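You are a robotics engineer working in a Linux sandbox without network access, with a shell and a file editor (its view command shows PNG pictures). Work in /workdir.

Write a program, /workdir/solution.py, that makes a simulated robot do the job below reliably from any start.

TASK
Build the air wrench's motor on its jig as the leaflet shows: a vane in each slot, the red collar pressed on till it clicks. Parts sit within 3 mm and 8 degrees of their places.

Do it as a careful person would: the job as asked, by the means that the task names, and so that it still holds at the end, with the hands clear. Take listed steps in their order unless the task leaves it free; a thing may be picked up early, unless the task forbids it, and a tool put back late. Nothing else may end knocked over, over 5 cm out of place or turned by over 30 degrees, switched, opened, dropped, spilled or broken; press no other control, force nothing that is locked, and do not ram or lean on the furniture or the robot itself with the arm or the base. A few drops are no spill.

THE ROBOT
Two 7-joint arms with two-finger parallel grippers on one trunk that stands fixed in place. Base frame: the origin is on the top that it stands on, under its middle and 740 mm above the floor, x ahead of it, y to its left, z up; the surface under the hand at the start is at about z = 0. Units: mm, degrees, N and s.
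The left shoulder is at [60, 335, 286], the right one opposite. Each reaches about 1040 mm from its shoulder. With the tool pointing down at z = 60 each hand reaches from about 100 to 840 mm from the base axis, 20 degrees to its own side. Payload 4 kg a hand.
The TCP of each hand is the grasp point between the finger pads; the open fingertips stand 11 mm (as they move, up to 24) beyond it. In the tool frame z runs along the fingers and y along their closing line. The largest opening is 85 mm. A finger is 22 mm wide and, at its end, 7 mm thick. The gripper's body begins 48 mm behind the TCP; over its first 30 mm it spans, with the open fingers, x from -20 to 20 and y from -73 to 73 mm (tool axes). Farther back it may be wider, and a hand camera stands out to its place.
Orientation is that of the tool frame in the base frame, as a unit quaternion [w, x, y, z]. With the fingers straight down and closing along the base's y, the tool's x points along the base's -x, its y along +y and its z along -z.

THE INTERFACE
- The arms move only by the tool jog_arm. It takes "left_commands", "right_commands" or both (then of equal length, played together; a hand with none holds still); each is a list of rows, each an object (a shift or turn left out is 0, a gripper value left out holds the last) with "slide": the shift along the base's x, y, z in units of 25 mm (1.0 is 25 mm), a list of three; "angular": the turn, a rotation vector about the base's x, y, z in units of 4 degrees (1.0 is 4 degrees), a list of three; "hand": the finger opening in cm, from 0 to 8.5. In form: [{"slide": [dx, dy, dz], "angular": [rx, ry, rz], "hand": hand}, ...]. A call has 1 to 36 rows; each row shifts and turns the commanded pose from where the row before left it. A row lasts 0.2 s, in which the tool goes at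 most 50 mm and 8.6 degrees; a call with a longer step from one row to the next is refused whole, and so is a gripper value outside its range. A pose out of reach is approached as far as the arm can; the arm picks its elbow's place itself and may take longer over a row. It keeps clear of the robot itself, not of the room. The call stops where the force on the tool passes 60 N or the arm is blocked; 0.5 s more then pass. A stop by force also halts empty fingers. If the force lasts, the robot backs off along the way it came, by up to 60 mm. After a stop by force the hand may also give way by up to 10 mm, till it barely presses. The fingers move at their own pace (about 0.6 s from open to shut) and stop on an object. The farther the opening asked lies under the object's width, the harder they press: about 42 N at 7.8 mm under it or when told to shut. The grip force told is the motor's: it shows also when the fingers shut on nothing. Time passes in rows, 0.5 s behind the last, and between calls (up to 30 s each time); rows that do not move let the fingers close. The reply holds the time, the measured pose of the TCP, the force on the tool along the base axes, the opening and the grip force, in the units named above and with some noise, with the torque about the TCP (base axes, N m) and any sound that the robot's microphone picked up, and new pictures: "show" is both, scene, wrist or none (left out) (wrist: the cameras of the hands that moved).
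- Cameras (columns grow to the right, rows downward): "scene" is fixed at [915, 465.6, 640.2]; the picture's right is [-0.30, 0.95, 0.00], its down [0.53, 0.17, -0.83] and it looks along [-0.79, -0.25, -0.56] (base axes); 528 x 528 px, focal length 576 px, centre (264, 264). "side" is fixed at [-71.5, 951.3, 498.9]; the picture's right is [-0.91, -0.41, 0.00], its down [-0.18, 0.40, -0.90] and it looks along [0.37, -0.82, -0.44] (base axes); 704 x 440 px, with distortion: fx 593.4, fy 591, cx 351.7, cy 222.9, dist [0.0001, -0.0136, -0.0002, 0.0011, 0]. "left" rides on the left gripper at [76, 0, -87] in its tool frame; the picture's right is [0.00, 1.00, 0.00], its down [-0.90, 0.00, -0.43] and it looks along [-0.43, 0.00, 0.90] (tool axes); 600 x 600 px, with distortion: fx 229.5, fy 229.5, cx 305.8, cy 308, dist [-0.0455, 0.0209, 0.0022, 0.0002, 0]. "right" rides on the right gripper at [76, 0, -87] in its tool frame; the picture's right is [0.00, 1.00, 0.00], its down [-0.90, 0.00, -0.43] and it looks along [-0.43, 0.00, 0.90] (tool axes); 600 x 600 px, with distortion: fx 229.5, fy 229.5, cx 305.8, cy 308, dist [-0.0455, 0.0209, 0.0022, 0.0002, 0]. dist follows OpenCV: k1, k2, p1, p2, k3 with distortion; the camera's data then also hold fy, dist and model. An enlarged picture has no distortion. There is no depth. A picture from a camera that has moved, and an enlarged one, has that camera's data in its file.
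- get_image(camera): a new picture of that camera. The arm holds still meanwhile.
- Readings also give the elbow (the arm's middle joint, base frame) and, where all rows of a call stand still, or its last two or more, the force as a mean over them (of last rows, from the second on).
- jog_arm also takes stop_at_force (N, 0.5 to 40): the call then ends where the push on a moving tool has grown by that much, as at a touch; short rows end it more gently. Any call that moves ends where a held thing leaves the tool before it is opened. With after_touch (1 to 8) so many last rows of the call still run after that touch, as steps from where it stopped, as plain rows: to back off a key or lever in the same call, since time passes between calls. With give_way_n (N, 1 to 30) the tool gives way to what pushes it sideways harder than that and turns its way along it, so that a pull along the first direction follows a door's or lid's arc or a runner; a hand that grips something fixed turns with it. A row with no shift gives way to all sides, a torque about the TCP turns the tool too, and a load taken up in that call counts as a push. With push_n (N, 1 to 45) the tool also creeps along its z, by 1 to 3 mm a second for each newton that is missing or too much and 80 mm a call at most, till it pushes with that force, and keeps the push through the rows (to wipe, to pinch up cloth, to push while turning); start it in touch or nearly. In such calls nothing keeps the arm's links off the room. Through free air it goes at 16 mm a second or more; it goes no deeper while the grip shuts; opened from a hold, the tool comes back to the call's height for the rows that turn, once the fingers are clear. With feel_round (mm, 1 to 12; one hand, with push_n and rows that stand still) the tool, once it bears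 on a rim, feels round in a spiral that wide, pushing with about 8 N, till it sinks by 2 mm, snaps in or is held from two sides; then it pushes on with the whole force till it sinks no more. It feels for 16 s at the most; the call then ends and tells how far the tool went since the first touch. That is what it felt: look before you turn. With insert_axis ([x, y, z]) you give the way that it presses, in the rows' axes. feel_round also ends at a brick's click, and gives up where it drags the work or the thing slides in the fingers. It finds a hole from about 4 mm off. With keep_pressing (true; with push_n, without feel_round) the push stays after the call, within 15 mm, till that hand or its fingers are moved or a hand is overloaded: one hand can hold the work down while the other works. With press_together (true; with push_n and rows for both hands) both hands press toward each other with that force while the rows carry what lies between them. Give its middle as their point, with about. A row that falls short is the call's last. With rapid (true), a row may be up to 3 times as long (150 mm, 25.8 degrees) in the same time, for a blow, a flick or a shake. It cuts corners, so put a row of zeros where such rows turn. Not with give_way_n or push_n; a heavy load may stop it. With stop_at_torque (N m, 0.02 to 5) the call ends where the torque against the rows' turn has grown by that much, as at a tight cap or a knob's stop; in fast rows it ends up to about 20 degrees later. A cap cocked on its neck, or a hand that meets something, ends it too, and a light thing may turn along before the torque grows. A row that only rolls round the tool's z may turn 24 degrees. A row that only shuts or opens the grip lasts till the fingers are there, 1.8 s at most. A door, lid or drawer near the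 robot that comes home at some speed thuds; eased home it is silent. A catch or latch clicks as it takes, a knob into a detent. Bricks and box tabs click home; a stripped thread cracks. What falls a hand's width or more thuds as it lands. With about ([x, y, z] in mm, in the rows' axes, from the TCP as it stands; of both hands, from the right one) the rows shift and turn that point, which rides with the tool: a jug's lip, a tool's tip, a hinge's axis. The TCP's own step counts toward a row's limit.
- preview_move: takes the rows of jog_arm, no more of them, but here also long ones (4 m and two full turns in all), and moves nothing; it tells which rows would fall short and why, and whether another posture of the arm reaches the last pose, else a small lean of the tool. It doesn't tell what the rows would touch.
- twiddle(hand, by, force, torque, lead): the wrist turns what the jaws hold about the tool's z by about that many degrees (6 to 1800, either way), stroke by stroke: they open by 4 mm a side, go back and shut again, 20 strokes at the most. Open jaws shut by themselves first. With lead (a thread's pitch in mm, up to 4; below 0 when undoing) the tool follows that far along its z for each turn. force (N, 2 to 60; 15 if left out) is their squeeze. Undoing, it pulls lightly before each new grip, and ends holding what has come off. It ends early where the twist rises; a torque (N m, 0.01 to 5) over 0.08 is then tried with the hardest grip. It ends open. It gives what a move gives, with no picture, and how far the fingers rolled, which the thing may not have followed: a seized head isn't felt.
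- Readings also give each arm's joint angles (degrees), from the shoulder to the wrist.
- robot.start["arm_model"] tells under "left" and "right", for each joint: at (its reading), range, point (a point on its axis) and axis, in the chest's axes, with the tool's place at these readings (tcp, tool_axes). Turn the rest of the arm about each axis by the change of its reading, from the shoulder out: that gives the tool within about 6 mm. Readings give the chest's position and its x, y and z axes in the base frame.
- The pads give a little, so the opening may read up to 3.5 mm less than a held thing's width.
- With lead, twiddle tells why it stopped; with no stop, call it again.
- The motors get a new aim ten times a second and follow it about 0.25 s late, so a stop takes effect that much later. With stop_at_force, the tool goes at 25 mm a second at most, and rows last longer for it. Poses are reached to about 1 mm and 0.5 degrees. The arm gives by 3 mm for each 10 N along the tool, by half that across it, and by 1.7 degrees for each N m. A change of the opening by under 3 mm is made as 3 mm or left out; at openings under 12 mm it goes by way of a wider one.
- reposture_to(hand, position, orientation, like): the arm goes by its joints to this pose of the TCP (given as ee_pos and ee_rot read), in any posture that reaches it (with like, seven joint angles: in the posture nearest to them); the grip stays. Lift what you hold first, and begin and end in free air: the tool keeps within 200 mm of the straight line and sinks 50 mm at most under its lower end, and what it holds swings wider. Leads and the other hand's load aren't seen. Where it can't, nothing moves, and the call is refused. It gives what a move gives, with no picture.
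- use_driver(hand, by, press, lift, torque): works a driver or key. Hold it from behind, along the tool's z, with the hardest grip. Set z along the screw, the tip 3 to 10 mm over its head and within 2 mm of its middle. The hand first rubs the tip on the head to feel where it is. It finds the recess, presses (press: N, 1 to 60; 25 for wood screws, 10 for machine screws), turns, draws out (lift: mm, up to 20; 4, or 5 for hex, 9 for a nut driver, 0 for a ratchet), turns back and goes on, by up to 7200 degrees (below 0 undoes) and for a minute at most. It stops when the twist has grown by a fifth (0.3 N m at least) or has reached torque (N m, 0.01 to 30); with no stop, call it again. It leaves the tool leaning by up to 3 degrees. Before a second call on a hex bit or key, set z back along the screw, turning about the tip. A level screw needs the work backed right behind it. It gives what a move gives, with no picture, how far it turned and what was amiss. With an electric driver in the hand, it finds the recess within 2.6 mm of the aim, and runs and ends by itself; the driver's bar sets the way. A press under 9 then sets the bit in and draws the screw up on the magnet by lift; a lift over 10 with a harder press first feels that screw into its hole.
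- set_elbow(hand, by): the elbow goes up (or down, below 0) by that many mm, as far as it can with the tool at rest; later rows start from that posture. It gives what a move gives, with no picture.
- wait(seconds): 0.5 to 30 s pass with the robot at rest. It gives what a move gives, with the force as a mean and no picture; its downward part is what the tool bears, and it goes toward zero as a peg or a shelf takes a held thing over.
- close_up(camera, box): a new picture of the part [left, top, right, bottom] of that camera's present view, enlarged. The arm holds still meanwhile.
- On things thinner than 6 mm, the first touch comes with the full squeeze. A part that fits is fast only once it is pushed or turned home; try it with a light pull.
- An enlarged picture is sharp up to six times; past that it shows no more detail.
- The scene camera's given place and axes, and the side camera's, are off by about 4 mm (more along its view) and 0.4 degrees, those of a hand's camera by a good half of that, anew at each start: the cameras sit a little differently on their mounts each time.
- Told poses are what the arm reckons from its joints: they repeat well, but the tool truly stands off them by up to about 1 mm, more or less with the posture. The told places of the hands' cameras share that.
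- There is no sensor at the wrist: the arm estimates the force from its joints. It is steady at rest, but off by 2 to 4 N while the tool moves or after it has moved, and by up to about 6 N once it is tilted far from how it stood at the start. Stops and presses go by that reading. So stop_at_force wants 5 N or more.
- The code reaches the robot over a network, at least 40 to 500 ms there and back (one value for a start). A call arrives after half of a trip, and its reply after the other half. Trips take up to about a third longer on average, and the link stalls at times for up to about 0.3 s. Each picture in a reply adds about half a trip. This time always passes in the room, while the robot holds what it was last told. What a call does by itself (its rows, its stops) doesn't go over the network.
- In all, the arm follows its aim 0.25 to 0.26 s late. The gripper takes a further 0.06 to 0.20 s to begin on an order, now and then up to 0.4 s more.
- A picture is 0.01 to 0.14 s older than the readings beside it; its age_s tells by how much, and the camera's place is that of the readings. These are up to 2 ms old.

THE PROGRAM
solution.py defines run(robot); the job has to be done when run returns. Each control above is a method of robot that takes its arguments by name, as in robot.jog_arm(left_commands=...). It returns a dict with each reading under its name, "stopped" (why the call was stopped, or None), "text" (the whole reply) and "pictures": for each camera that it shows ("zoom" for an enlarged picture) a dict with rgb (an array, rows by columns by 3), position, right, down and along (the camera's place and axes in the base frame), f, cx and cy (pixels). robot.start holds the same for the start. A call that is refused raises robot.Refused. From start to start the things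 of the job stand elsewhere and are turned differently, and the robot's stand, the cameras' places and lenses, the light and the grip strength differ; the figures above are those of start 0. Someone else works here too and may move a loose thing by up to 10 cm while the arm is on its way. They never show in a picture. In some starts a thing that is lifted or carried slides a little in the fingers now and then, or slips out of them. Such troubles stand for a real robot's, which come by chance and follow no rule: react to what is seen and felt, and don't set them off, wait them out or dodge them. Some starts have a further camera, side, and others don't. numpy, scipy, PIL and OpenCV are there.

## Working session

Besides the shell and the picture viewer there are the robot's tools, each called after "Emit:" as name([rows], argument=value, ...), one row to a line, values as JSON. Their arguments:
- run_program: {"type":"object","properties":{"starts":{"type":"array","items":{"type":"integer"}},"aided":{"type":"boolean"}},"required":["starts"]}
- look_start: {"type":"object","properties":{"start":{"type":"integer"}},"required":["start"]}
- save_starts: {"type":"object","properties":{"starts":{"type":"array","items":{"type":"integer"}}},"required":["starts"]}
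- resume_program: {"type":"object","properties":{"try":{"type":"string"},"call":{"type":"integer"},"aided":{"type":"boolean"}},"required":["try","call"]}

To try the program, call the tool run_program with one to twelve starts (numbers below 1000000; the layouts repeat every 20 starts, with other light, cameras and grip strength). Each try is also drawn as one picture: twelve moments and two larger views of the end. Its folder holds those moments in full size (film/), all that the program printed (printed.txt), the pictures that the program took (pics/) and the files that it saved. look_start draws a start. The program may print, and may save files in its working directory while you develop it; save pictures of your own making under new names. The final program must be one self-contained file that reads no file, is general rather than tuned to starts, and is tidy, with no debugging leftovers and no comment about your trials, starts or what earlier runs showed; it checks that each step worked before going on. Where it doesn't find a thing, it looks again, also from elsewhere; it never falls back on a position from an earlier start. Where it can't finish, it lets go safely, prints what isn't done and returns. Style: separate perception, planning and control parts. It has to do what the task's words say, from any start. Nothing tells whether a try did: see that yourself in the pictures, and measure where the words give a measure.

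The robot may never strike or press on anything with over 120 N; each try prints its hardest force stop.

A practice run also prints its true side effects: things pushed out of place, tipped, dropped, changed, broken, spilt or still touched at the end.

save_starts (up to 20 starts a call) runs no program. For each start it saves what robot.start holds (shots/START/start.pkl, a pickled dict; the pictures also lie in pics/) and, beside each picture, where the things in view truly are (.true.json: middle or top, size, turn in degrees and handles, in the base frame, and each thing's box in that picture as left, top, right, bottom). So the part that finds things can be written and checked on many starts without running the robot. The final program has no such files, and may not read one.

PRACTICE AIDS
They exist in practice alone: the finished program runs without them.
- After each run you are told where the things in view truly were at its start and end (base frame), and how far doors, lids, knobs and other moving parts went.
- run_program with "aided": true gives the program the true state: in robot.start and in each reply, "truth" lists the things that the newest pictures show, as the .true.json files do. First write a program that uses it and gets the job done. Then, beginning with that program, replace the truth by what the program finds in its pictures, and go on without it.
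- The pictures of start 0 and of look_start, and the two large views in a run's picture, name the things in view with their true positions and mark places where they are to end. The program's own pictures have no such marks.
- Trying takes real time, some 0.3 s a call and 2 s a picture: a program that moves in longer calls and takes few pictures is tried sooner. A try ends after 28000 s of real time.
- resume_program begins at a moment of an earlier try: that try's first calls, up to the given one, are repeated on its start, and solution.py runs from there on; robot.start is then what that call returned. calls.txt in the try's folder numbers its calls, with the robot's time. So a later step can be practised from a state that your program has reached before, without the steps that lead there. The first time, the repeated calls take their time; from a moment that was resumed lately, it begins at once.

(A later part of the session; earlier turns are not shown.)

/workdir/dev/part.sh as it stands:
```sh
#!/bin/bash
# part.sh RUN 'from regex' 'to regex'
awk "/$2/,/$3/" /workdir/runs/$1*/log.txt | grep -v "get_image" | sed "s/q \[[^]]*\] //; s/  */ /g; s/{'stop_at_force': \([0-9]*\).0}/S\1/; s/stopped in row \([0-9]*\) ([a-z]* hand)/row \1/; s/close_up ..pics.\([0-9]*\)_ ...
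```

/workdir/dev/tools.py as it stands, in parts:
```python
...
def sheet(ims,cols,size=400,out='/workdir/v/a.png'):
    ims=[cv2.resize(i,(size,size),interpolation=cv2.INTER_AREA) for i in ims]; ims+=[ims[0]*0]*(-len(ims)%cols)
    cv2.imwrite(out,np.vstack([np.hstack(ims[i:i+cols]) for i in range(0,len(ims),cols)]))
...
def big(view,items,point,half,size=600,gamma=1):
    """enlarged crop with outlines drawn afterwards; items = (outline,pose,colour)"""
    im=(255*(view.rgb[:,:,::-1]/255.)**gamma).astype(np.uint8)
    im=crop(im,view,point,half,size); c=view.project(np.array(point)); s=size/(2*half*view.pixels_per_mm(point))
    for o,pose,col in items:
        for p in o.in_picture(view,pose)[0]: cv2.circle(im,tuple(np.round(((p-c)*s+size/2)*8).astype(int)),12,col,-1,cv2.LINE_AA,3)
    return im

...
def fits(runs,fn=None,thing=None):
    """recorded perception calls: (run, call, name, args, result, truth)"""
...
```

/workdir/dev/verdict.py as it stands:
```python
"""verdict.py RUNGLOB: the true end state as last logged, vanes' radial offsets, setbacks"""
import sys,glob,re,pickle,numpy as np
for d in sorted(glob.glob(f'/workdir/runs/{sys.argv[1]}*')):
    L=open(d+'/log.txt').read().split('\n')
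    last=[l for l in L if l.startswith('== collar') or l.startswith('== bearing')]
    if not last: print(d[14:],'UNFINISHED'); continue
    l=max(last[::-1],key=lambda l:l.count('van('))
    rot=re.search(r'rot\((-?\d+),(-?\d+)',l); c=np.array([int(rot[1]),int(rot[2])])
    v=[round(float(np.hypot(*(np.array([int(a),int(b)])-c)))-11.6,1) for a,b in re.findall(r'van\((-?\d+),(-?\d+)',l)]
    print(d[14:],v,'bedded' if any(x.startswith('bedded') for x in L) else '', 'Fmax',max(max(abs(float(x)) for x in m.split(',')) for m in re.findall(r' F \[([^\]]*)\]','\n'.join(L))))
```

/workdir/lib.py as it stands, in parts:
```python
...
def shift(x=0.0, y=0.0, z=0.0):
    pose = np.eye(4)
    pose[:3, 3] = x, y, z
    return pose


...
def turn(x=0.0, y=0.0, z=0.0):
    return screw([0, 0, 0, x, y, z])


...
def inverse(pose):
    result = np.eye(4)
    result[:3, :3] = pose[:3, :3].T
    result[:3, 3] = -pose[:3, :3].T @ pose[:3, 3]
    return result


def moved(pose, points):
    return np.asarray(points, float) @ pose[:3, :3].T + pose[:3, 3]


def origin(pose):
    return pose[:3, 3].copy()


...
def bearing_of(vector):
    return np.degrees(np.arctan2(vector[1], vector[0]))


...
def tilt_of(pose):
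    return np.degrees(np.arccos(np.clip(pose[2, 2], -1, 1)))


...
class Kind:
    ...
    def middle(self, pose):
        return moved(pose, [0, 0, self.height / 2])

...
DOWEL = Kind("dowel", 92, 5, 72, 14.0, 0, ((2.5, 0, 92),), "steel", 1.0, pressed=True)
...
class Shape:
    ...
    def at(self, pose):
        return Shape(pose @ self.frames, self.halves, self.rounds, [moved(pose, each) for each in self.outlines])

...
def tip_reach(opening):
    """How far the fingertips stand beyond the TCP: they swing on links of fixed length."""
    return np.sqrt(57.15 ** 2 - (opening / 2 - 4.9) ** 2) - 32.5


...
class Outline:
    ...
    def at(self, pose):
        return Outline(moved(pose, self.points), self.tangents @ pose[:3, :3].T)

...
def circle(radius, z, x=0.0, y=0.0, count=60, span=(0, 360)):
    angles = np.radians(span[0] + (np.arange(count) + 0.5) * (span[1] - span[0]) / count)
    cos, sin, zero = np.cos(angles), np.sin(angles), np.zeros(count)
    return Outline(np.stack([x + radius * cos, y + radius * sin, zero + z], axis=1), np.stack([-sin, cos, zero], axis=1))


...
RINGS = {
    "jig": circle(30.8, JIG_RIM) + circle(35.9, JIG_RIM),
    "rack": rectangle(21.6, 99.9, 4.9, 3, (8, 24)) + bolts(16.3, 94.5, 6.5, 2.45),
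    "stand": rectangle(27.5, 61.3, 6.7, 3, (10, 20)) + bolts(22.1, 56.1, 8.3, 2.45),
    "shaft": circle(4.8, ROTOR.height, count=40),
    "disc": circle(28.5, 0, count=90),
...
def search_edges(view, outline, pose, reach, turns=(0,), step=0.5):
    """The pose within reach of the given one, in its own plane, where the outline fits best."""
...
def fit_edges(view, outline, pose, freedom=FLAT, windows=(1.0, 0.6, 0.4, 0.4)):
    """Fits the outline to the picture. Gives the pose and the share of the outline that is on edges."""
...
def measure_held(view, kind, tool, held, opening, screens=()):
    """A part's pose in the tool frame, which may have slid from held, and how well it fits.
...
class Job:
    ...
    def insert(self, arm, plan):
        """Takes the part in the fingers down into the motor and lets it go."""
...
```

Emit:
run_program(starts=[167,168,169,170,171,173], aided=true)

```text
start 167: the program ran to its end; ended at 958 s after 684 calls; force stops 0; side effects: none; picture: runs/077_start167/film.png
truly, at the start (base frame, mm): long dowel middle [365.0, 310.0, 54.0], turned -90.0 degrees; bronze end plate middle [214.0, 377.0, 8.0], turned -30.0 degrees; slotted rotor middle [167.0, 187.0, 40.0], turned -104.0 degrees; motor cylinder middle [413.0, 198.0, 24.0], turned 105.0 degrees; fibre vane middle [250.0, 40.0, 30.0], turned -90.0 degrees; fibre vane middle [250.0, 10.0, 30.0], turned -90.0 degrees; fibre vane middle [250.0, -20.0, 30.0], turned -90.0 degrees; fibre vane middle [250.0, -50.0, 30.0], turned -90.0 degrees; fibre vane middle [250.0, -80.0, 30.0], turned -90.0 degrees; fibre vane middle [250.0, -110.0, 30.0], turned -90.0 degrees; alloy end plate middle [367.0, -14.0, 6.0], turned -75.0 degrees; rotor bearing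 middle [186.0, 259.0, 4.0], turned -154.0 degrees; snap collar middle [326.0, 59.0, 5.0], turned 150.0 degrees; leaflet middle [589.0, 138.0, 133.0], turned -91.0 degrees; tool oil tin middle [657.0, -400.0, 55.0], turned -76.0 degrees
truly, at the end (base frame, mm): long dowel middle [318.0, 159.0, 60.0], turned 87.0 degrees; bronze end plate middle [295.0, 160.0, 38.0], turned -90.0 degrees; slotted rotor middle [295.0, 160.0, 73.0], turned -90.0 degrees; motor cylinder middle [296.0, 160.0, 66.0], turned -91.0 degrees; fibre vane middle [284.0, 166.0, 67.0], turned -30.0 degrees; fibre vane middle [285.0, 154.0, 67.0], turned 30.0 degrees; fibre vane middle [295.0, 172.0, 67.0], turned -90.0 degrees; fibre vane middle [296.0, 148.0, 67.0], turned -90.0 degrees; fibre vane middle [305.0, 166.0, 67.0], turned 30.0 degrees; fibre vane middle [305.0, 154.0, 67.0], turned -30.0 degrees; alloy end plate middle [295.0, 159.0, 95.0], turned -89.0 degrees; rotor bearing middle [295.0, 159.0, 97.0], turned -169.0 degrees; snap collar middle [295.0, 160.0, 106.0], turned 180.0 degrees
dowel: it isn't in the motor
dowel: it isn't in the motor
cylinder: it slipped out of the fingers
cylinder: it slipped out of the fingers
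The motor is built.

start 168: the program ran to its end; ended at 963 s after 536 calls; force stops 0; side effects: none; picture: runs/077_start168/film.png
truly, at the start (base frame, mm): long dowel middle [365.0, 410.0, 54.0], turned -90.0 degrees; bronze end plate middle [71.0, 474.0, 8.0], turned -74.0 degrees; slotted rotor middle [382.0, 305.0, 40.0], turned -46.0 degrees; motor cylinder middle [333.0, 594.0, 24.0], turned 135.0 degrees; fibre vane middle [250.0, 140.0, 30.0], turned -90.0 degrees; fibre vane middle [250.0, 110.0, 30.0], turned -90.0 degrees; fibre vane middle [250.0, 80.0, 30.0], turned -90.0 degrees; fibre vane middle [250.0, 50.0, 30.0], turned -90.0 degrees; fibre vane middle [250.0, 20.0, 30.0], turned -90.0 degrees; fibre vane middle [250.0, -10.0, 30.0], turned -90.0 degrees; alloy end plate middle [438.0, -97.0, 6.0], turned 179.0 degrees; rotor bearing middle [209.0, 362.0, 4.0], turned -159.0 degrees; snap collar middle [310.0, -48.0, 5.0], turned -127.0 degrees; leaflet middle [534.0, 342.0, 133.0], turned -86.0 degrees
truly, at the end (base frame, mm): long dowel middle [318.0, 260.0, 60.0], turned -134.0 degrees; bronze end plate middle [295.0, 260.0, 38.0], turned -89.0 degrees; slotted rotor middle [295.0, 259.0, 73.0], turned -30.0 degrees; motor cylinder middle [296.0, 260.0, 66.0], turned -88.0 degrees; fibre vane middle [285.0, 266.0, 67.0], turned -29.0 degrees; fibre vane middle [285.0, 254.0, 67.0], turned 30.0 degrees; fibre vane middle [295.0, 271.0, 67.0], turned -92.0 degrees; fibre vane middle [295.0, 248.0, 67.0], turned -93.0 degrees; fibre vane middle [305.0, 265.0, 67.0], turned 30.0 degrees; fibre vane middle [305.0, 254.0, 67.0], turned -32.0 degrees; alloy end plate middle [295.0, 259.0, 95.0], turned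 -88.0 degrees; rotor bearing middle [295.0, 259.0, 97.0], turned -175.0 degrees; snap collar middle [295.0, 259.0, 106.0], turned -111.0 degrees
The motor is built.

start 169: the program ran to its end; ended at 702 s after 467 calls; force stops 0; side effects: none; picture: runs/077_start169/film.png
truly, at the start (base frame, mm): long dowel middle [315.0, 160.0, 54.0], turned -90.0 degrees; bronze end plate middle [122.0, -24.0, 8.0], turned -162.0 degrees; slotted rotor middle [322.0, -181.0, 40.0], turned -100.0 degrees; motor cylinder middle [141.0, 197.0, 24.0], turned 8.0 degrees; fibre vane middle [200.0, -110.0, 30.0], turned -90.0 degrees; fibre vane middle [200.0, -140.0, 30.0], turned -90.0 degrees; fibre vane middle [200.0, -170.0, 30.0], turned -90.0 degrees; fibre vane middle [200.0, -200.0, 30.0], turned -90.0 degrees; fibre vane middle [200.0, -230.0, 30.0], turned -90.0 degrees; fibre vane middle [200.0, -260.0, 30.0], turned -90.0 degrees; alloy end plate middle [133.0, -186.0, 6.0], turned -38.0 degrees; rotor bearing middle [317.0, 95.0, 4.0], turned 43.0 degrees; snap collar middle [337.0, -198.0, 5.0], turned 49.0 degrees; leaflet middle [550.0, 23.0, 133.0], turned -91.0 degrees; tool oil tin middle [607.0, -550.0, 55.0], turned -76.0 degrees; leaflet middle [833.0, -290.0, 133.0], turned 90.0 degrees
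truly, at the end (base frame, mm): long dowel middle [268.0, 11.0, 60.0], turned -89.0 degrees; bronze end plate middle [245.0, 10.0, 38.0], turned -89.0 degrees; slotted rotor middle [245.0, 10.0, 73.0], turned -89.0 degrees; motor cylinder middle [245.0, 10.0, 66.0], turned -89.0 degrees; fibre vane middle [235.0, 16.0, 67.0], turned -29.0 degrees; fibre vane middle [234.0, 4.0, 67.0], turned -149.0 degrees; fibre vane middle [245.0, 22.0, 67.0], turned -89.0 degrees; fibre vane middle [246.0, -2.0, 67.0], turned -90.0 degrees; fibre vane middle [255.0, 16.0, 67.0], turned 31.0 degrees; fibre vane middle [256.0, 5.0, 67.0], turned -26.0 degrees; alloy end plate middle [246.0, 11.0, 95.0], turned -89.0 degrees; rotor bearing middle [245.0, 11.0, 97.0], turned -2.0 degrees; snap collar middle [245.0, 10.0, 106.0], turned 50.0 degrees
The motor is built.

start 170: the program ran to its end; ended at 713 s after 484 calls; force stops 0; side effects: none; picture: runs/077_start170/film.png
truly, at the start (base frame, mm): long dowel middle [365.0, 310.0, 54.0], turned -90.0 degrees; bronze end plate middle [179.0, 251.0, 8.0], turned 120.0 degrees; slotted rotor middle [296.0, 421.0, 40.0], turned -145.0 degrees; motor cylinder middle [348.0, 254.0, 24.0], turned -55.0 degrees; fibre vane middle [250.0, 40.0, 30.0], turned -90.0 degrees; fibre vane middle [250.0, 10.0, 30.0], turned -90.0 degrees; fibre vane middle [250.0, -20.0, 30.0], turned -90.0 degrees; fibre vane middle [250.0, -50.0, 30.0], turned -90.0 degrees; fibre vane middle [250.0, -80.0, 30.0], turned -90.0 degrees; fibre vane middle [250.0, -110.0, 30.0], turned -90.0 degrees; alloy end plate middle [308.0, -226.0, 6.0], turned -60.0 degrees; rotor bearing middle [82.0, -83.0, 4.0], turned -100.0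 degrees; snap collar middle [405.0, 161.0, 5.0], turned -160.0 degrees; leaflet middle [574.0, 128.0, 133.0], turned -95.0 degrees
truly, at the end (base frame, mm): long dowel middle [318.0, 160.0, 60.0], turned -120.0 degrees; bronze end plate middle [295.0, 160.0, 38.0], turned -89.0 degrees; slotted rotor middle [295.0, 160.0, 73.0], turned 151.0 degrees; motor cylinder middle [296.0, 160.0, 66.0], turned -89.0 degrees; fibre vane middle [285.0, 166.0, 67.0], turned -31.0 degrees; fibre vane middle [284.0, 153.0, 67.0], turned 31.0 degrees; fibre vane middle [295.0, 173.0, 67.0], turned -91.0 degrees; fibre vane middle [295.0, 148.0, 67.0], turned -89.0 degrees; fibre vane middle [306.0, 167.0, 67.0], turned 31.0 degrees; fibre vane middle [305.0, 154.0, 67.0], turned -30.0 degrees; alloy end plate middle [295.0, 160.0, 95.0], turned -89.0 degrees; rotor bearing middle [296.0, 160.0, 97.0], turned -100.0 degrees; snap collar middle [295.0, 160.0, 106.0], turned -161.0 degrees
The motor is built.

start 171: the program ran to its end; ended at 685 s after 485 calls; force stops 0; side effects: none; picture: runs/077_start171/film.png
truly, at the start (base frame, mm): long dowel middle [365.0, 310.0, 54.0], turned -90.0 degrees; bronze end plate middle [146.0, 410.0, 8.0], turned -166.0 degrees; slotted rotor middle [291.0, 263.0, 40.0], turned 126.0 degrees; motor cylinder middle [429.0, 180.0, 24.0], turned 92.0 degrees; fibre vane middle [250.0, 40.0, 30.0], turned -90.0 degrees; fibre vane middle [250.0, 10.0, 30.0], turned -90.0 degrees; fibre vane middle [250.0, -20.0, 30.0], turned -90.0 degrees; fibre vane middle [250.0, -50.0, 30.0], turned -90.0 degrees; fibre vane middle [250.0, -80.0, 30.0], turned -90.0 degrees; fibre vane middle [250.0, -110.0, 30.0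], turned -90.0 degrees; alloy end plate middle [390.0, 59.0, 6.0], turned -171.0 degrees; rotor bearing middle [174.0, -80.0, 4.0], turned 42.0 degrees; snap collar middle [245.0, -215.0, 5.0], turned -98.0 degrees; leaflet middle [585.0, 174.0, 133.0], turned -90.0 degrees; tool oil tin middle [657.0, -400.0, 55.0], turned -76.0 degrees
truly, at the end (base frame, mm): long dowel middle [318.0, 160.0, 60.0], turned -121.0 degrees; bronze end plate middle [295.0, 160.0, 38.0], turned -90.0 degrees; slotted rotor middle [295.0, 160.0, 73.0], turned 90.0 degrees; motor cylinder middle [295.0, 160.0, 66.0], turned -91.0 degrees; fibre vane middle [285.0, 166.0, 67.0], turned -32.0 degrees; fibre vane middle [285.0, 154.0, 67.0], turned 29.0 degrees; fibre vane middle [295.0, 172.0, 67.0], turned -91.0 degrees; fibre vane middle [294.0, 149.0, 67.0], turned -93.0 degrees; fibre vane middle [305.0, 166.0, 67.0], turned 30.0 degrees; fibre vane middle [305.0, 154.0, 67.0], turned -27.0 degrees; alloy end plate middle [295.0, 160.0, 95.0], turned -91.0 degrees; rotor bearing middle [295.0, 161.0, 97.0], turned 86.0 degrees; snap collar middle [295.0, 160.0, 106.0], turned -69.0 degrees
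vane: it slipped out of the fingers
collar: it isn't where it was
The motor is built.

start 173: the program ran to its end; ended at 750 s after 471 calls; force stops 0; side effects: none; picture: runs/077_start173/film.png
truly, at the start (base frame, mm): long dowel middle [365.0, 310.0, 54.0], turned -90.0 degrees; bronze end plate middle [245.0, 287.0, 8.0], turned -148.0 degrees; slotted rotor middle [231.0, 447.0, 40.0], turned -66.0 degrees; motor cylinder middle [137.0, 92.0, 24.0], turned -59.0 degrees; fibre vane middle [250.0, 40.0, 30.0], turned -90.0 degrees; fibre vane middle [250.0, 10.0, 30.0], turned -90.0 degrees; fibre vane middle [250.0, -20.0, 30.0], turned -90.0 degrees; fibre vane middle [250.0, -50.0, 30.0], turned -90.0 degrees; fibre vane middle [250.0, -80.0, 30.0], turned -90.0 degrees; fibre vane middle [250.0, -110.0, 30.0], turned -90.0 degrees; alloy end plate middle [361.0, -141.0, 6.0], turned 115.0 degrees; rotor bearing middle [389.0, 29.0, 4.0], turned -66.0 degrees; snap collar middle [144.0, 183.0, 5.0], turned 59.0 degrees; leaflet middle [583.0, 63.0, 133.0], turned -91.0 degrees
truly, at the end (base frame, mm): long dowel middle [318.0, 159.0, 60.0], turned -119.0 degrees; bronze end plate middle [295.0, 160.0, 38.0], turned -90.0 degrees; slotted rotor middle [295.0, 160.0, 73.0], turned 149.0 degrees; motor cylinder middle [295.0, 160.0, 66.0], turned -91.0 degrees; fibre vane middle [285.0, 165.0, 67.0], turned -31.0 degrees; fibre vane middle [285.0, 153.0, 67.0], turned 30.0 degrees; fibre vane middle [295.0, 172.0, 67.0], turned -90.0 degrees; fibre vane middle [296.0, 148.0, 67.0], turned -90.0 degrees; fibre vane middle [306.0, 166.0, 67.0], turned 30.0 degrees; fibre vane middle [306.0, 153.0, 67.0], turned -30.0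 degrees; alloy end plate middle [295.0, 160.0, 95.0], turned -91.0 degrees; rotor bearing middle [295.0, 160.0, 97.0], turned -67.0 degrees; snap collar middle [295.0, 160.0, 106.0], turned 43.0 degrees
rotor: the right arm didn't get through: out of reach
The motor is built.
```

```bash
cd /workdir && python3 dev/verdict.py '077*'; W=190 dev/part.sh 077_start167 '^== dowel' 'SETBACK' | head -50; echo; grep -B8 -A1 "SETBACK" runs/077_start173/log.txt | cut -c1-200
```

```text
077_start167 [1.4, -0.4, 1.4, -0.6, 0.6, -0.4]  Fmax 33.5
077_start168 [0.6, -0.4, 0.4, -0.6, 0.1, -0.4]  Fmax 40.8
077_start169 [-0.4, 1.4, -0.6, 1.4, -0.4, 0.9]  Fmax 38.5
077_start170 [0.6, 0.9, 2.4, -0.6, 1.4, -0.4]  Fmax 38.2
077_start171 [0.1, 0.1, 0.4, -0.6, 0.1, 0.1]  Fmax 38.0
077_start173 [-0.4, 0.6, 0.4, 0.4, 0.9, 1.4]  Fmax 33.2
== dowel 0.0 @58 cpu 14 
plan left 2.0 lean 0 0 width 5 19.0 goal [317.43 159.85 14. ] 0
 #60 t85.3 r n30 [94.2, -694.0, 220.9] F [0.2, -0.2, 0.5] g 0.0 w 85.1 
 #61 t89.4 reposture_to [93.6, -693.9, 219.6] 
 #63 t96.0 l n30 1.9 [364.7, 310.1, 138.5] F [-0.9, 1.3, 2.6] g 0.0 w 18.7 
 #64 t97.6 set_elbow 26.71 [364.8, 310.5, 138.8] 
 #66 pic 079
confirm [364.86 310.03 8. ] -269.78 was [364.87 310.52 8. ] -269.78 fit 1.0 colours 1.0
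 #67 t99.2 l n4 [364.4, 310.0, 131.0] F [0.0, 0.8, 4.1] g 0.0 w 18.7 
 #68 t101.6 l n9 S7 [364.3, 310.5, 105.4] F [-1.1, 0.6, 2.3] g 0.1 w 18.7 
 #69 t102.7 l n1 0.0 [364.4, 310.4, 105.3] F [-1.1, 0.6, 2.3] g 33.4 w 4.8 
ref None
 #70 t104.1 l n4 [363.8, 310.1, 125.4] F [0.3, 0.7, 1.0] g 33.9 w 4.8 
 #72 t106.9 l n9 [337.4, 195.3, 156.3] F [0.3, 2.1, 1.8] g 33.6 w 4.8 
 #73 pic 087
 #74 t108.5 l n5 [337.3, 194.7, 140.5] F [0.9, 2.4, 3.2] g 34.3 w 4.8 
 #75 pic 090
hold [ -1.54 0.53 100.83] moved [-1.64 0.53 3.53] [-0.24 -1.22 -0. ] fit 0.71 true ([0.3, -0.0, -3.3], 0) tilt 1.08
 #76 pic 091
mark jig [-0.05 -0.04 0. ] -0.01 fit 0.9
 #77 t110.9 l n5 [318.2, 160.6, 140.2] F [-0.3, 2.7, 1.7] g 34.1 w 4.8 
 #78 t112.7 l n6 S7 [318.1, 160.6, 133.6] F [-0.1, 1.1, 2.9] g 34.0 w 4.8 
 #79 t114.2 l n5 S7 [317.7, 160.8, 127.3] F [0.0, -0.3, 3.2] g 34.1 w 4.8 
 #80 t115.4 l n7 S14 [318.5, 160.3, 127.2] F [0.1, 1.4, 2.0] g 33.9 w 4.8 row 3: TOUCH 
lowered [317.85 159.94 26.36] [317.63 160.07 14. ]
 #81 t116.3 l n1 1.4 [318.4, 160.3, 127.1] F [0.8, 2.0, 2.4] g 0.0 w 14.1 
 #82 t117.9 l n5 [318.2, 160.5, 153.1] F [-0.5, 1.7, 1.0] g 0.2 w 14.1 
 #84 t119.2 l n1 0.0 [317.1, 160.0, 152.5] F [-0.5, 1.1, 1.4] g 30.0 w 0.0 
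 #85 t120.6 l n4 [317.8, 160.0, 148.1] F [-0.2, 0.7, 1.7] g 29.2 w 0.0 
 #86 t124.0 l n14 S7 [317.2, 160.3, 127.2] F [1.7, 2.2, 3.7] g 29.6 w 0.0 
touch -3.24
pressed -3 False
 #87 t125.5 l n5 [317.1, 159.4, 152.9] F [2.0, 0.3, 1.3] g 29.8 w 0.0 
SETBACK it isn't in the motor
== dowel 0.0 @87 cpu 16 
 #88 pic 106
 #90 t129.4 l n16 [298.3, 158.3, 155.5] F [1.9, 2.0, 1.6] g 29.7 w 0.0 
 #91 pic 109
 #93 t132.2 l n10 [313.0, 179.4, 155.8] F [-1.9, 2.7, 2.7] g 29.6 w 0.0 
 #94 pic 113
 #96 t133.5 l n3 [273.5, 222.8, 155.4] F [-1.5, 0.6, 2.3] g 30.1 w 0.0 
 #97 pic 116
planted None
 #99 t135.6 l n4 [291.8, 175.3, 210.7] F [0.0, 0.9, 1.5] g 30.2 w 0.0 
 #100 t137.2 l n1 8.5 [291.6, 175.2, 210.8] F [0.1, 0.8, 1.4] g 0.1 w 85.1 
hunches []
suspects [('dowel', [361.0, 207.0, -0.0])]
 #103 t141.5 l n12 [290.5, 210.5, 150.0] F [0.6, 1.9, 2.7] g 0.1 w 85.1 
 #104 pic 124
 #106 t144.0 l n7 [507.4, 211.0, 150.1] F [-0.7, 2.9, 3.3] g 0.1 w 85.1 

  #129 t212.0 r n10   [290.5, 159.7, 145.2] F [-0.8, -0.7, -1.9] g 0.1 w 67.5 q [52, 42, -23, 80, 17, 62, 102]  
  #130 close_up ['pics/157_zoom.png']
seat [-0.01 -0.41  0.37] [0.03 0.41 0.22] fit 0.99 colours 1.0
== rotor 30 @130 cpu 19 dow(23,-0,60 y-29 t0) bro(0,-0,38 y0 t0)
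plan right 12.3 lean 20 20 width 12 26.0 goal [294.97 160.06  33.  ] 0
  #132 t216.3 r n11  2.6 [231.8, 437.8, 147.6] F [-1.8, -1.0, -0.4] g 0.0 w 26.5 q [72, 64, -7, 32, -2, 66, 25]  
  #133 t217.2 r n1   [232.9, 438.5, 123.0] F [-1.2, -0.2, 0.1] g 0.1 w 26.5 q [72, 65, -8, 35, -1, 62, 25]  
  #134 t218.1 r n1   [231.4, 437.6, 117.3] F [-1.6, -0.6, -1.6] g 0.1 w 26.5 q [72, 65, -8, 35, -2, 62, 25]  
SETBACK the right arm didn't get through: out of reach
== rotor 30 @134 cpu 19 dow(23,-0,60 y-29 t0) bro(0,-0,38 y0 t0)
```

```bash
cd /workdir && grep -v "^  #" runs/077_start167/log.txt | sed -n '/^== dowel/,/^== bronze/p' | grep -v "hunches\|suspects" | cut -c1-180; cat > /tmp/t.py <<'E'
import sys; sys.path.insert(0,'/workdir/dev')
from tools import *
ims=[]
for run,cnt in (('077_start167',1),('063_start124',1),('066_start140',1)):
  for k,(r,n,name,args,res,tr) in enumerate(fits(run,'measure_held','dowel')):
    if k>=cnt: break
    view,kind,tool,held=args[:4]
    h,f=measure_held(*args); print(r,n,origin(held),len(view.takes))
    o=RINGS[DOWEL]+circle(2.5,91,count=16)+circle(2.5,1,count=16)
    items=[(o,tool@held,(255,128,0)),(o,tool@h,(0,255,0))]
    v2=view.takes[1]; v2.pose=view.pose
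    ims+= [big(view,items,moved(tool@held,[0,0,91]),7,300,0.5), big(view,[],moved(tool@held,[0,0,91]),7,300,0.5), big(v2,[],moved(tool@held,[0,0,91]),7,300,0.5), big(view,items,moved(tool@held,[0,0,1]),14,300,0.7)]
sheet(ims,4,300)
E
python3 /tmp/t.py
```

```text
== dowel 0.0 @58 cpu 14 
plan left 2.0 lean 0 0 width 5 19.0 goal [317.43 159.85  14.  ] 0
confirm [364.86 310.03   8.  ] -269.78 was [364.87 310.52   8.  ] -269.78 fit 1.0 colours 1.0
ref None
hold [ -1.54   0.53 100.83] moved [-1.64  0.53  3.53] [-0.24 -1.22 -0.  ] fit 0.71 true ([0.3, -0.0, -3.3], 0) tilt 1.08
mark jig [-0.05 -0.04  0.  ] -0.01 fit 0.9
lowered [317.85 159.94  26.36] [317.63 160.07  14.  ]
touch -3.24
pressed -3 False
SETBACK it isn't in the motor
== dowel 0.0 @87 cpu 16 
planted None
inspect dowel [360.65 207.27  -0.  ] -> [361.62 209.23   2.5 ] axis [-0.27 -0.96  0.  ] fit 0.36 true ([-0.6, -1.2, -0.5], 90)
plan left 20.5 lean 45 45 width 5.0 19.0 goal [317.68 160.11  14.  ] 0
touch False at -1.17 advance 0.1
ref None
hold [42.77  0.7  79.2 ] moved [0.31 0.7  4.1 ] [-0.38 -2.01  0.37] fit 0.79 true ([-1.0, 0.1, -2.5], 0) tilt 2.1
mark jig [0.61 0.19 0.  ] -0.12 fit 0.73
hold [44.14 -0.6  77.58] moved [ 1.37 -1.3  -1.62] [ 0.69  1.54 -0.67] fit 0.8 true ([-1.1, 0.9, -1.6], 2) tilt 1.63
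lowered [317.61 158.3   28.12] [318.29 160.26  14.  ]
touch -3.04
pressed -3 False
SETBACK it isn't in the motor
== dowel 0.0 @137 cpu 31 
planted None
inspect dowel [338.56 189.41   5.24] -> [336.8  185.09  28.62] axis [-0.7  -0.51  0.49] fit 0.22 true ([9.2, 5.9, -4.6], 119)
inspect dowel [353.75 175.79   0.  ] -> [339.6  186.9   26.03] axis [-0.68 -0.51  0.52] fit 0.19 true ([6.4, 4.1, -2.0], 119)
planted None
inspect dowel [350.22 185.24   0.  ] -> [343.48 189.87  25.67] axis [-0.69 -0.51  0.51] fit 0.22 true ([2.5, 1.1, -1.7], 119)
plan left 7.1 lean 55 4 width 5.0 19.0 goal [317.68 160.11  14.  ] 0
touch True at -0.55 advance 0.08
ref None
hold [ 0.99  0.31 83.84] moved [-2.32  0.31  2.82] [-16.62   0.03 179.23] fit 0.93 true ([-0.0, -0.1, 0.1], 178) tilt 1.73
mark jig [ 0.24 -0.12  0.  ] -0.03 fit 0.99
hold [ 1.08  0.75 84.03] moved [0.09 0.44 0.19] [-0.22 -0.   -0.03] fit 0.93 true ([-0.2, -0.1, -0.4], 180) tilt 0.25
hold [ 0.45  0.42 83.25] moved [-0.63 -0.33 -0.78] [ 0.15 -0.71  0.02] fit 0.91 true ([-0.6, 0.4, 0.5], 180) tilt 0.62
lowered [318.35 159.89  20.52] [317.93 159.98  14.  ]
touch 5.26
pressed -1.14 False
seat [-1.44  0.48  0.  ] [0. 0. 0.] fit 1.0 colours 1.0
== bronze end plate 0.0 @279 cpu 83 dow(23,-0,60 y177 t179)
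077_start167 75 [ 0.1  0.  97.3] 2
063_start124 77 [-0.33 -0.   96.8 ] 2
066_start140 74 [-0.02 -0.   96.9 ] 2
```

View /workdir/v/a.png

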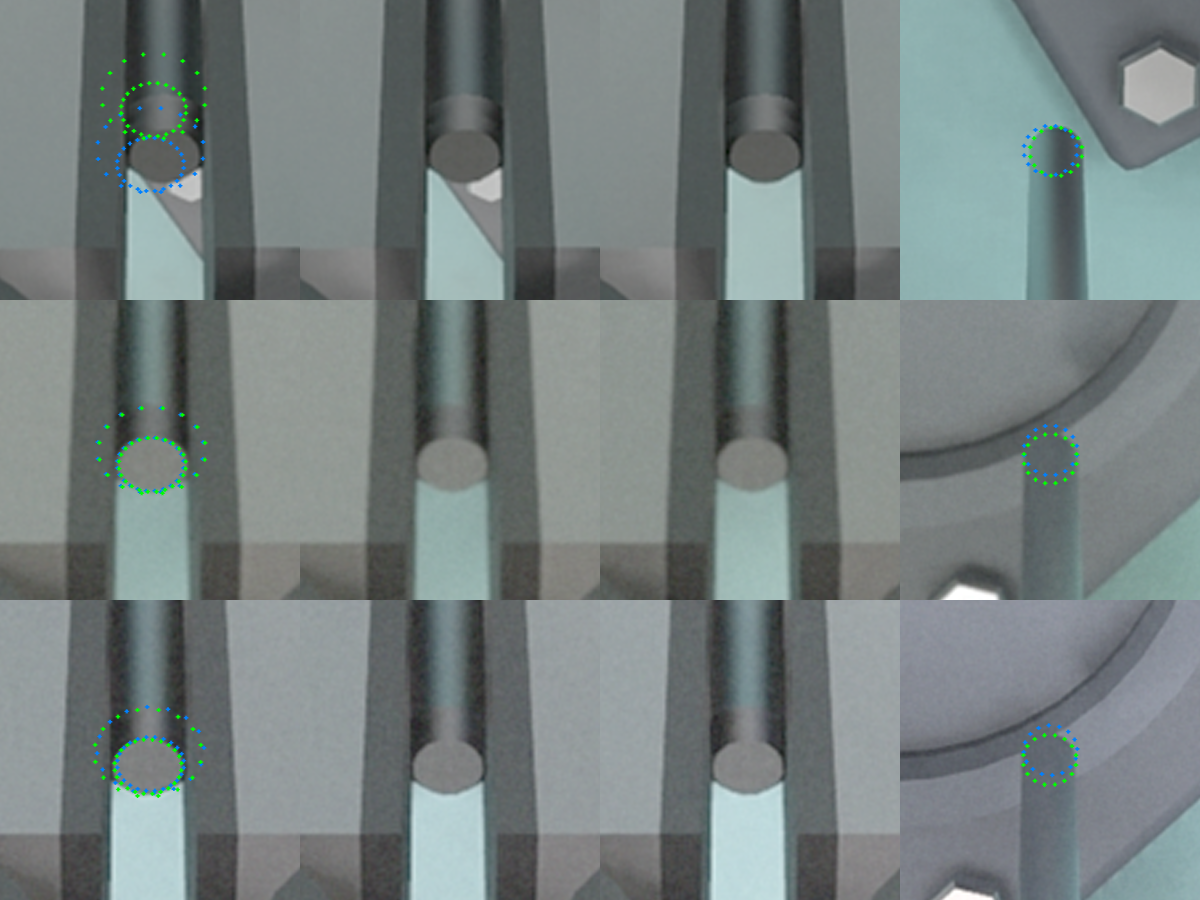

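```bash
cd /workdir && grep -n "def true_offset" -A14 dev/spy.py | cut -c1-200; cat > dev/dowel_hold.py <<'E'
import sys; sys.path.insert(0,'/workdir/dev')
from tools import *
import lib
def new(view, tool, held):
    held = shift(held[0, 3], 0, held[2, 3]) @ turn(y=bearing_of(held[[2, 0], 2]))
    pivot = shift(z=np.clip((tip_reach(DOWEL.width) - 3 - held[2, 3]) / held[2, 2], 40, DOWEL.height - 5))
    facing = bearing_of(moved(inverse(tool @ held), origin(view.pose)))
    top = RINGS[DOWEL] + circle(2.5, DOWEL.height - 1.2, count=8, span=(facing - 40, facing + 40))
    foot = circle(2.5, DOWEL.chamfer, count=20, span=(facing - 55, facing + 55))
    swinging, sliding = pivot @ turn(x=90), pivot @ turn(y=90)
    def search(outline, pose, frame, reach, turns=(0,)):
        return search_edges(view, outline.at(inverse(frame)), pose @ frame, reach, turns, 0.3) @ inverse(frame)
    slid, found = search(top, tool @ held, sliding, (12, 0.9)), []
    for swing in (1.5, 10):
        pose = search(foot, slid, swinging, 0, np.arange(-swing, swing + 0.1, 0.25))
        pose = search(top, pose, sliding, (4, 0))
        found.append(fit_edges(view, (top + foot).at(inverse(swinging)), pose @ swinging, (0.15, 3, 0.1, 1, 0, 4), (0.6, 0.4, 0.4)))
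    frame, fit = found[found[1][1] > found[0][1] + 0.12]
    return inverse(tool) @ frame @ inverse(swinging), fit
rng=np.random.default_rng(0)
E={'old':[],'new':[]}
for run in sys.argv[1:]:
  for r,n,name,args,res,tr in fits(run,'measure_held','dowel'):
    view,kind,tool,held=args[:4]
    t=[x for x in tr if 'dowel' in x['name']]
    if not t or r.startswith(('073','074')) and n>100: continue
    c=np.array(t[0]['centre'])
    out=[]
    for k,(dy,dz,sw) in enumerate([(0,0,0),(0.4,4,0),(-0.4,2,1),(0,6,-3)]):
        tl=tool@shift(y=dy); h=held@shift(z=72)@turn(y=0)@shift(z=dz-72)
        h=shift(z=20)@turn(y=sw)@shift(z=-20)@h
        for nm,fn in (('old',measure_held_dowel),('new',new)):
            m,f=fn(view,tl,h); e=(c-DOWEL.middle(tl@m))@(tl@m)[:3,2]
            E[nm].append((e,f)); 
            if abs(e)>1.8 or f<.6: out.append(f'{nm}{k}:{e:.1f}/{f:.2f}')
    if out: print(r,n,len(view.takes),round(180-tilt_of(held)),*out)
for k,v in E.items():
    v=np.array(v); print(k,len(v),'bad',(abs(v[:,0])>1.8).sum(),'median',np.median(v[:,0]).round(2),'sd',v[abs(v[:,0])<1.8,0].std().round(2),'fit',np.percentile(v[:,1],[2,10,50]).round(2))
E
time python3 dev/dowel_hold.py 05 06 07
```

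```text
65:def true_offset(kind, pose, tool):
66-    """true middle minus measured middle, in tool axes, and the true tilt"""
67-    middle = origin(pose @ shift(z=kind.height / 2))
68-    found = [t for t in getattr(_SPY[0], "last_truth", []) if kind.name.split()[0] in t["name"] and not (kind is ROTOR and "bearing" in t["name"])]
69-    if not found: return None
70-    t = min(found, key=lambda t: length(t["centre"] - middle))
71-    return np.round((t["centre"] - middle) @ tool[:3, :3], 1).tolist(), t["tilt"]
72-
73-
74-def reference(job, arm):
75-    kind = arm.load.kind
76-    return None
77-    middle, radius = part_shape(kind).at(arm.pose @ arm.held).ball
78-    held, fit = measure_held(arm.camera.close(middle, min(2 * radius + 25, 100)), kind, arm.pose, arm.held, arm.opening)
79-    return origin(held) - origin(arm.held), rotation_vector(held @ inverse(arm.held)), round(float(fit), 2)
050_start11 78 2 0 old2:3.3/0.73
050_start4 71 2 0 old2:3.3/0.79
050_start8 79 2 0 old2:3.4/0.77
054_start17 72 2 0 old2:2.4/0.65
055_start10 87 2 0 new1:-1.8/0.95 new2:-1.9/0.95 old3:-2.8/0.77 new3:-2.8/0.83
055_start12 75 2 0 old1:4.7/0.72 old3:1.9/0.90
055_start5 75 2 0 old2:4.1/0.74
056_start14 71 2 0 old1:8.2/0.64
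063_start120 92 2 0 old0:2.7/0.93 new0:2.6/0.94 old1:2.7/0.91 new1:2.6/0.94 old2:2.6/0.91 new2:2.5/0.95 old3:3.2/0.91 new3:3.1/0.94
063_start121 84 2 0 old2:3.8/0.79
063_start126 90 2 0 old3:1.9/0.93
066_start142 76 2 0 old2:3.3/0.72
066_start143 73 2 0 old2:3.9/0.65
066_start147 75 2 0 old2:3.1/0.75
068_start150 84 2 0 old2:2.9/0.79
068_start152 93 2 0 old2:2.9/0.76
068_start153 75 2 0 old2:3.8/0.75
068_start154 75 2 0 old2:5.8/0.75
070_start157 68 2 0 old2:3.2/0.66
072_start176 94 2 6 old0:-3.0/0.96 new0:-3.0/0.97 old1:-12.8/0.64 new1:-15.7/0.71 old2:-3.2/0.96 new2:-3.3/0.97 old3:-16.3/0.35 new3:-17.0/0.29
072_start176 98 1 5 old3:-2.5/0.84 new3:-2.8/0.91
072_start176 105 2 4 old3:-5.0/0.86 new3:-5.2/0.96
072_start176 111 1 12 old0:-4.2/0.89 new0:-4.6/0.98 new1:-11.1/0.78 new2:-4.4/0.98 old3:-4.2/0.91 new3:-14.3/0.67
072_start176 113 1 12 old0:-4.1/0.87 new0:-4.1/0.98 old1:-4.1/0.90 new1:-10.6/0.88 old2:1.8/0.67 new2:-10.5/0.89 old3:-2.8/0.84 new3:-14.5/0.60
072_start176 120 2 11 old0:-5.4/0.89 new0:-5.6/0.99 old1:-5.4/0.86 new1:-5.6/0.98 old2:-5.6/0.92 new2:-5.8/0.99 old3:-4.9/0.86 new3:-5.1/0.99
072_start176 125 1 11 old0:-3.5/0.88 new0:-3.7/0.98 old1:-3.5/0.85 new1:-3.7/0.98 old2:-1.8/0.74 new2:-3.9/0.98 old3:-3.8/0.79 new3:-3.5/0.74
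072_start176 132 2 11 old0:-4.4/0.93 new0:-4.6/0.96 old1:-4.5/0.80 new1:-4.6/0.96 old2:-4.6/0.93 new2:-4.8/0.97 old3:-3.7/0.84 new3:-4.0/0.97
072_start176 138 1 11 old0:-4.1/0.88 new0:-4.2/1.00 old1:-4.0/0.85 new1:-4.2/1.00 old2:-2.2/0.89 new2:-2.4/0.98 old3:-4.6/0.83 new3:-4.7/0.94
072_start176 145 2 11 old0:-4.2/0.93 new0:-4.4/0.98 old1:-4.1/0.80 new1:-4.4/0.97 new2:-4.6/0.94 old3:-3.8/0.93 new3:-4.0/0.98
072_start176 150 1 11 old0:-4.1/0.89 new0:-4.3/0.97 new1:-4.3/0.98 old2:-2.6/0.86 new2:-2.7/0.98 new3:-11.7/0.67
072_start176 157 2 11 old0:-4.0/0.86 new0:-4.2/0.98 old1:-4.0/0.90 new1:-4.3/1.00 old2:-4.2/0.89 new2:-4.4/0.98 old3:-3.5/0.90 new3:-3.8/0.96
072_start176 162 1 11 old0:-4.1/0.93 new0:-4.4/0.97 old1:-3.6/0.90 new1:-4.2/0.96 new2:-10.3/0.85 old3:-5.7/0.78 new3:-7.4/0.84
072_start176 169 2 11 old0:-3.7/0.89 new0:-4.0/1.00 old1:-3.9/0.91 new1:-4.0/0.99 old2:-3.9/0.91 new2:-4.2/0.96 old3:-3.1/0.93 new3:-3.6/1.00
072_start176 174 1 11 old0:-9.6/0.75 new0:-4.2/0.96 old1:-3.9/0.90 new1:-4.1/0.96 new2:-4.3/0.96 old3:-13.3/0.58 new3:-7.0/0.85
072_start176 182 2 11 old0:-2.8/0.86 new0:-3.1/0.94 old1:-2.9/0.88 new1:-3.1/0.96 old2:-3.1/0.84 new2:-3.3/0.97 old3:-1.9/0.88 new3:-2.5/0.96
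072_start176 187 1 11 old0:-2.9/0.91 new0:-3.0/0.94 old1:-2.6/0.91 new1:-2.9/0.98 old2:-3.0/0.91 new2:-3.1/0.98 old3:-2.4/0.91 new3:-5.4/0.75
072_start176 194 2 10 old0:-3.2/0.89 new0:-3.4/0.96 old1:-3.1/0.87 new1:-3.5/0.96 old2:-3.4/0.89 new2:-3.6/0.98 old3:-2.7/0.89 new3:-2.9/0.98
072_start176 199 1 11 old0:-8.9/0.75 new0:-3.6/1.00 old1:-3.3/0.95 new1:-3.7/0.98 old2:1.9/0.75 new2:-3.8/0.98 old3:-7.8/0.77 new3:-15.4/0.68
072_start176 207 2 10 old0:-3.7/0.86 new0:-4.0/0.97 old1:-3.7/0.86 new1:-4.1/0.96 old2:-4.0/0.88 new2:-4.1/0.97 old3:-3.1/0.92 new3:-3.4/0.94
072_start176 213 1 11 old0:-3.3/0.86 new0:-3.6/0.96 new1:-3.5/0.95 old2:-1.8/0.91 new2:-2.2/0.95 old3:-4.0/0.78 new3:-4.2/0.88
072_start176 220 2 11 old0:-2.8/0.88 new0:-3.2/1.00 old1:-2.9/0.91 new1:-3.3/0.98 old2:-3.2/0.93 new2:-3.4/0.96 old3:-1.9/0.86 new3:-2.8/0.98
072_start176 225 1 11 old0:-3.4/0.91 new0:-2.6/0.98 new1:-3.6/1.00 old2:-2.6/0.91 new2:-3.7/0.98 new3:-7.6/0.75
072_start176 232 2 11 old0:-2.9/0.85 new0:-3.2/0.93 old1:-2.8/0.85 new1:-3.2/0.96 old2:-3.1/0.87 new2:-3.3/0.88 new3:-2.6/0.93
072_start176 237 1 11 old0:-3.5/0.89 new0:-3.7/1.00 old1:-3.4/0.88 new1:-3.7/1.00 new2:-3.9/1.00 old3:-3.9/0.79 new3:-3.3/1.00
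072_start176 244 2 11 old0:-3.1/0.88 new0:-3.3/1.00 old1:-2.9/0.88 new1:-3.2/0.99 new2:-3.5/0.98 old3:-2.5/0.89 new3:-2.7/0.99
072_start176 249 1 11 old0:-3.0/0.91 new0:-9.4/0.79 new1:-9.2/0.79 old2:-9.0/0.77 new2:-9.2/0.81 old3:-12.9/0.68 new3:-13.5/0.52
072_start176 256 2 11 old0:-3.6/0.91 new0:-3.8/0.98 old1:-3.5/0.86 new1:-3.8/0.98 old2:-3.7/0.91 new2:-4.0/0.96 old3:-3.2/0.91 new3:-3.4/0.98
072_start176 262 1 11 old0:-2.1/0.94 new0:-2.3/1.00 old1:-2.1/0.91 new1:-2.2/0.96 old2:-2.3/0.92 new2:-8.1/0.78 old3:-2.4/0.83 new3:-3.8/0.78
072_start176 269 2 11 old0:-2.8/0.87 new0:-2.9/0.96 old1:-2.7/0.88 new1:-3.0/0.97 new2:-3.1/0.97 old3:-2.3/0.89 new3:-2.3/0.97
072_start176 274 1 11 old0:-2.5/0.94 new0:-2.6/0.98 old1:-2.4/0.90 new1:-8.5/0.82 old2:-2.7/0.94 new2:-2.9/1.00 old3:-4.4/0.72 new3:-12.0/0.56
072_start176 282 2 11 old0:-2.7/0.95 new0:-2.8/0.99 old1:-2.7/0.86 new1:-3.0/0.98 old2:-2.8/0.95 new2:-3.1/0.98 old3:-2.2/0.95 new3:-2.3/1.00
072_start176 288 1 11 old0:-2.7/0.91 new0:-2.9/0.95 old1:-2.5/0.87 new1:-3.0/0.98 new2:-3.1/1.00 old3:-3.3/0.77 new3:-3.4/0.80
072_start176 295 2 11 old0:-2.0/0.91 new0:-2.1/0.95 old1:-1.9/0.88 new1:-2.2/0.98 old2:-2.2/0.93 new2:-2.3/0.97
072_start176 300 1 11 old0:-2.8/0.93 new0:-3.2/0.98 new1:-3.2/1.00 old2:-3.1/0.89 new2:-3.2/0.97 new3:-5.7/0.79
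072_start176 307 2 10 old0:-2.6/0.94 new0:-2.8/0.96 old1:-2.6/0.88 new1:-2.9/0.98 old2:-2.8/0.97 new2:-3.0/0.98 old3:-1.8/0.93 new3:-2.2/0.97
072_start176 313 1 11 old0:-2.8/0.88 new0:-3.1/1.00 new1:-3.1/0.98 new2:-3.3/1.00 old3:-2.5/0.79 new3:-3.4/0.78
072_start176 320 2 11 new0:-1.9/0.98 new1:-2.0/0.98 old2:2.6/0.75 new2:-2.1/0.98
072_start176 325 1 11 old0:-1.8/0.93 new0:-2.0/0.97 new1:-2.0/0.98 old2:3.4/0.69 new2:-2.1/0.92 old3:-4.2/0.73 new3:-4.5/0.75
072_start176 332 2 10 old0:-3.1/0.91 new0:-3.2/0.94 old1:-3.0/0.87 new1:-3.4/0.96 new2:-3.4/0.94 old3:-2.6/0.91 new3:-2.6/0.93
072_start176 337 1 11 old0:-1.9/0.92 new0:-2.1/1.00 old1:2.6/0.70 new1:-2.2/1.00 old2:-2.1/0.91 new2:-2.3/1.00
074_start176 95 2 5 old1:5.5/0.77 new3:-2.1/0.79
074_start176 100 2 5 old3:1.8/0.90
075_start176 100 1 2 old1:3.0/0.82
075_start176 102 1 2 old2:2.9/0.72
076_start164 80 2 0 old2:4.4/0.75 old3:1.9/0.98
076_start166 73 2 0 old2:2.8/0.80
077_start167 75 2 0 old0:3.3/0.71 old2:3.1/0.74 old3:4.0/0.73
077_start167 125 2 45 old0:2.5/0.79 new0:2.5/0.85 old1:2.5/0.85 new1:2.5/0.85 old2:2.5/0.75 new2:2.5/0.85 old3:2.5/0.81 new3:2.5/0.85
077_start167 130 1 43 old0:1.9/0.80 new0:1.9/0.85 old1:1.9/0.80 new1:1.9/0.85 old2:1.9/0.80 new2:1.9/0.85 old3:1.9/0.82 new3:1.9/0.85
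077_start167 260 1 6 old2:3.1/0.58
077_start167 262 1 6 old2:1.1/0.56
077_start168 128 2 0 old1:3.6/0.73
077_start170 85 2 0 old2:3.9/0.71
077_start173 74 2 0 old2:5.6/0.63
old 468 bad 176 median 0.0 sd 0.76 fit [0.64 0.73 0.91]
new 468 bad 171 median -0.3 sd 0.66 fit [0.69 0.85 0.97]
real	5m35.686s
user	5m14.276s
sys	0m17.138s
```

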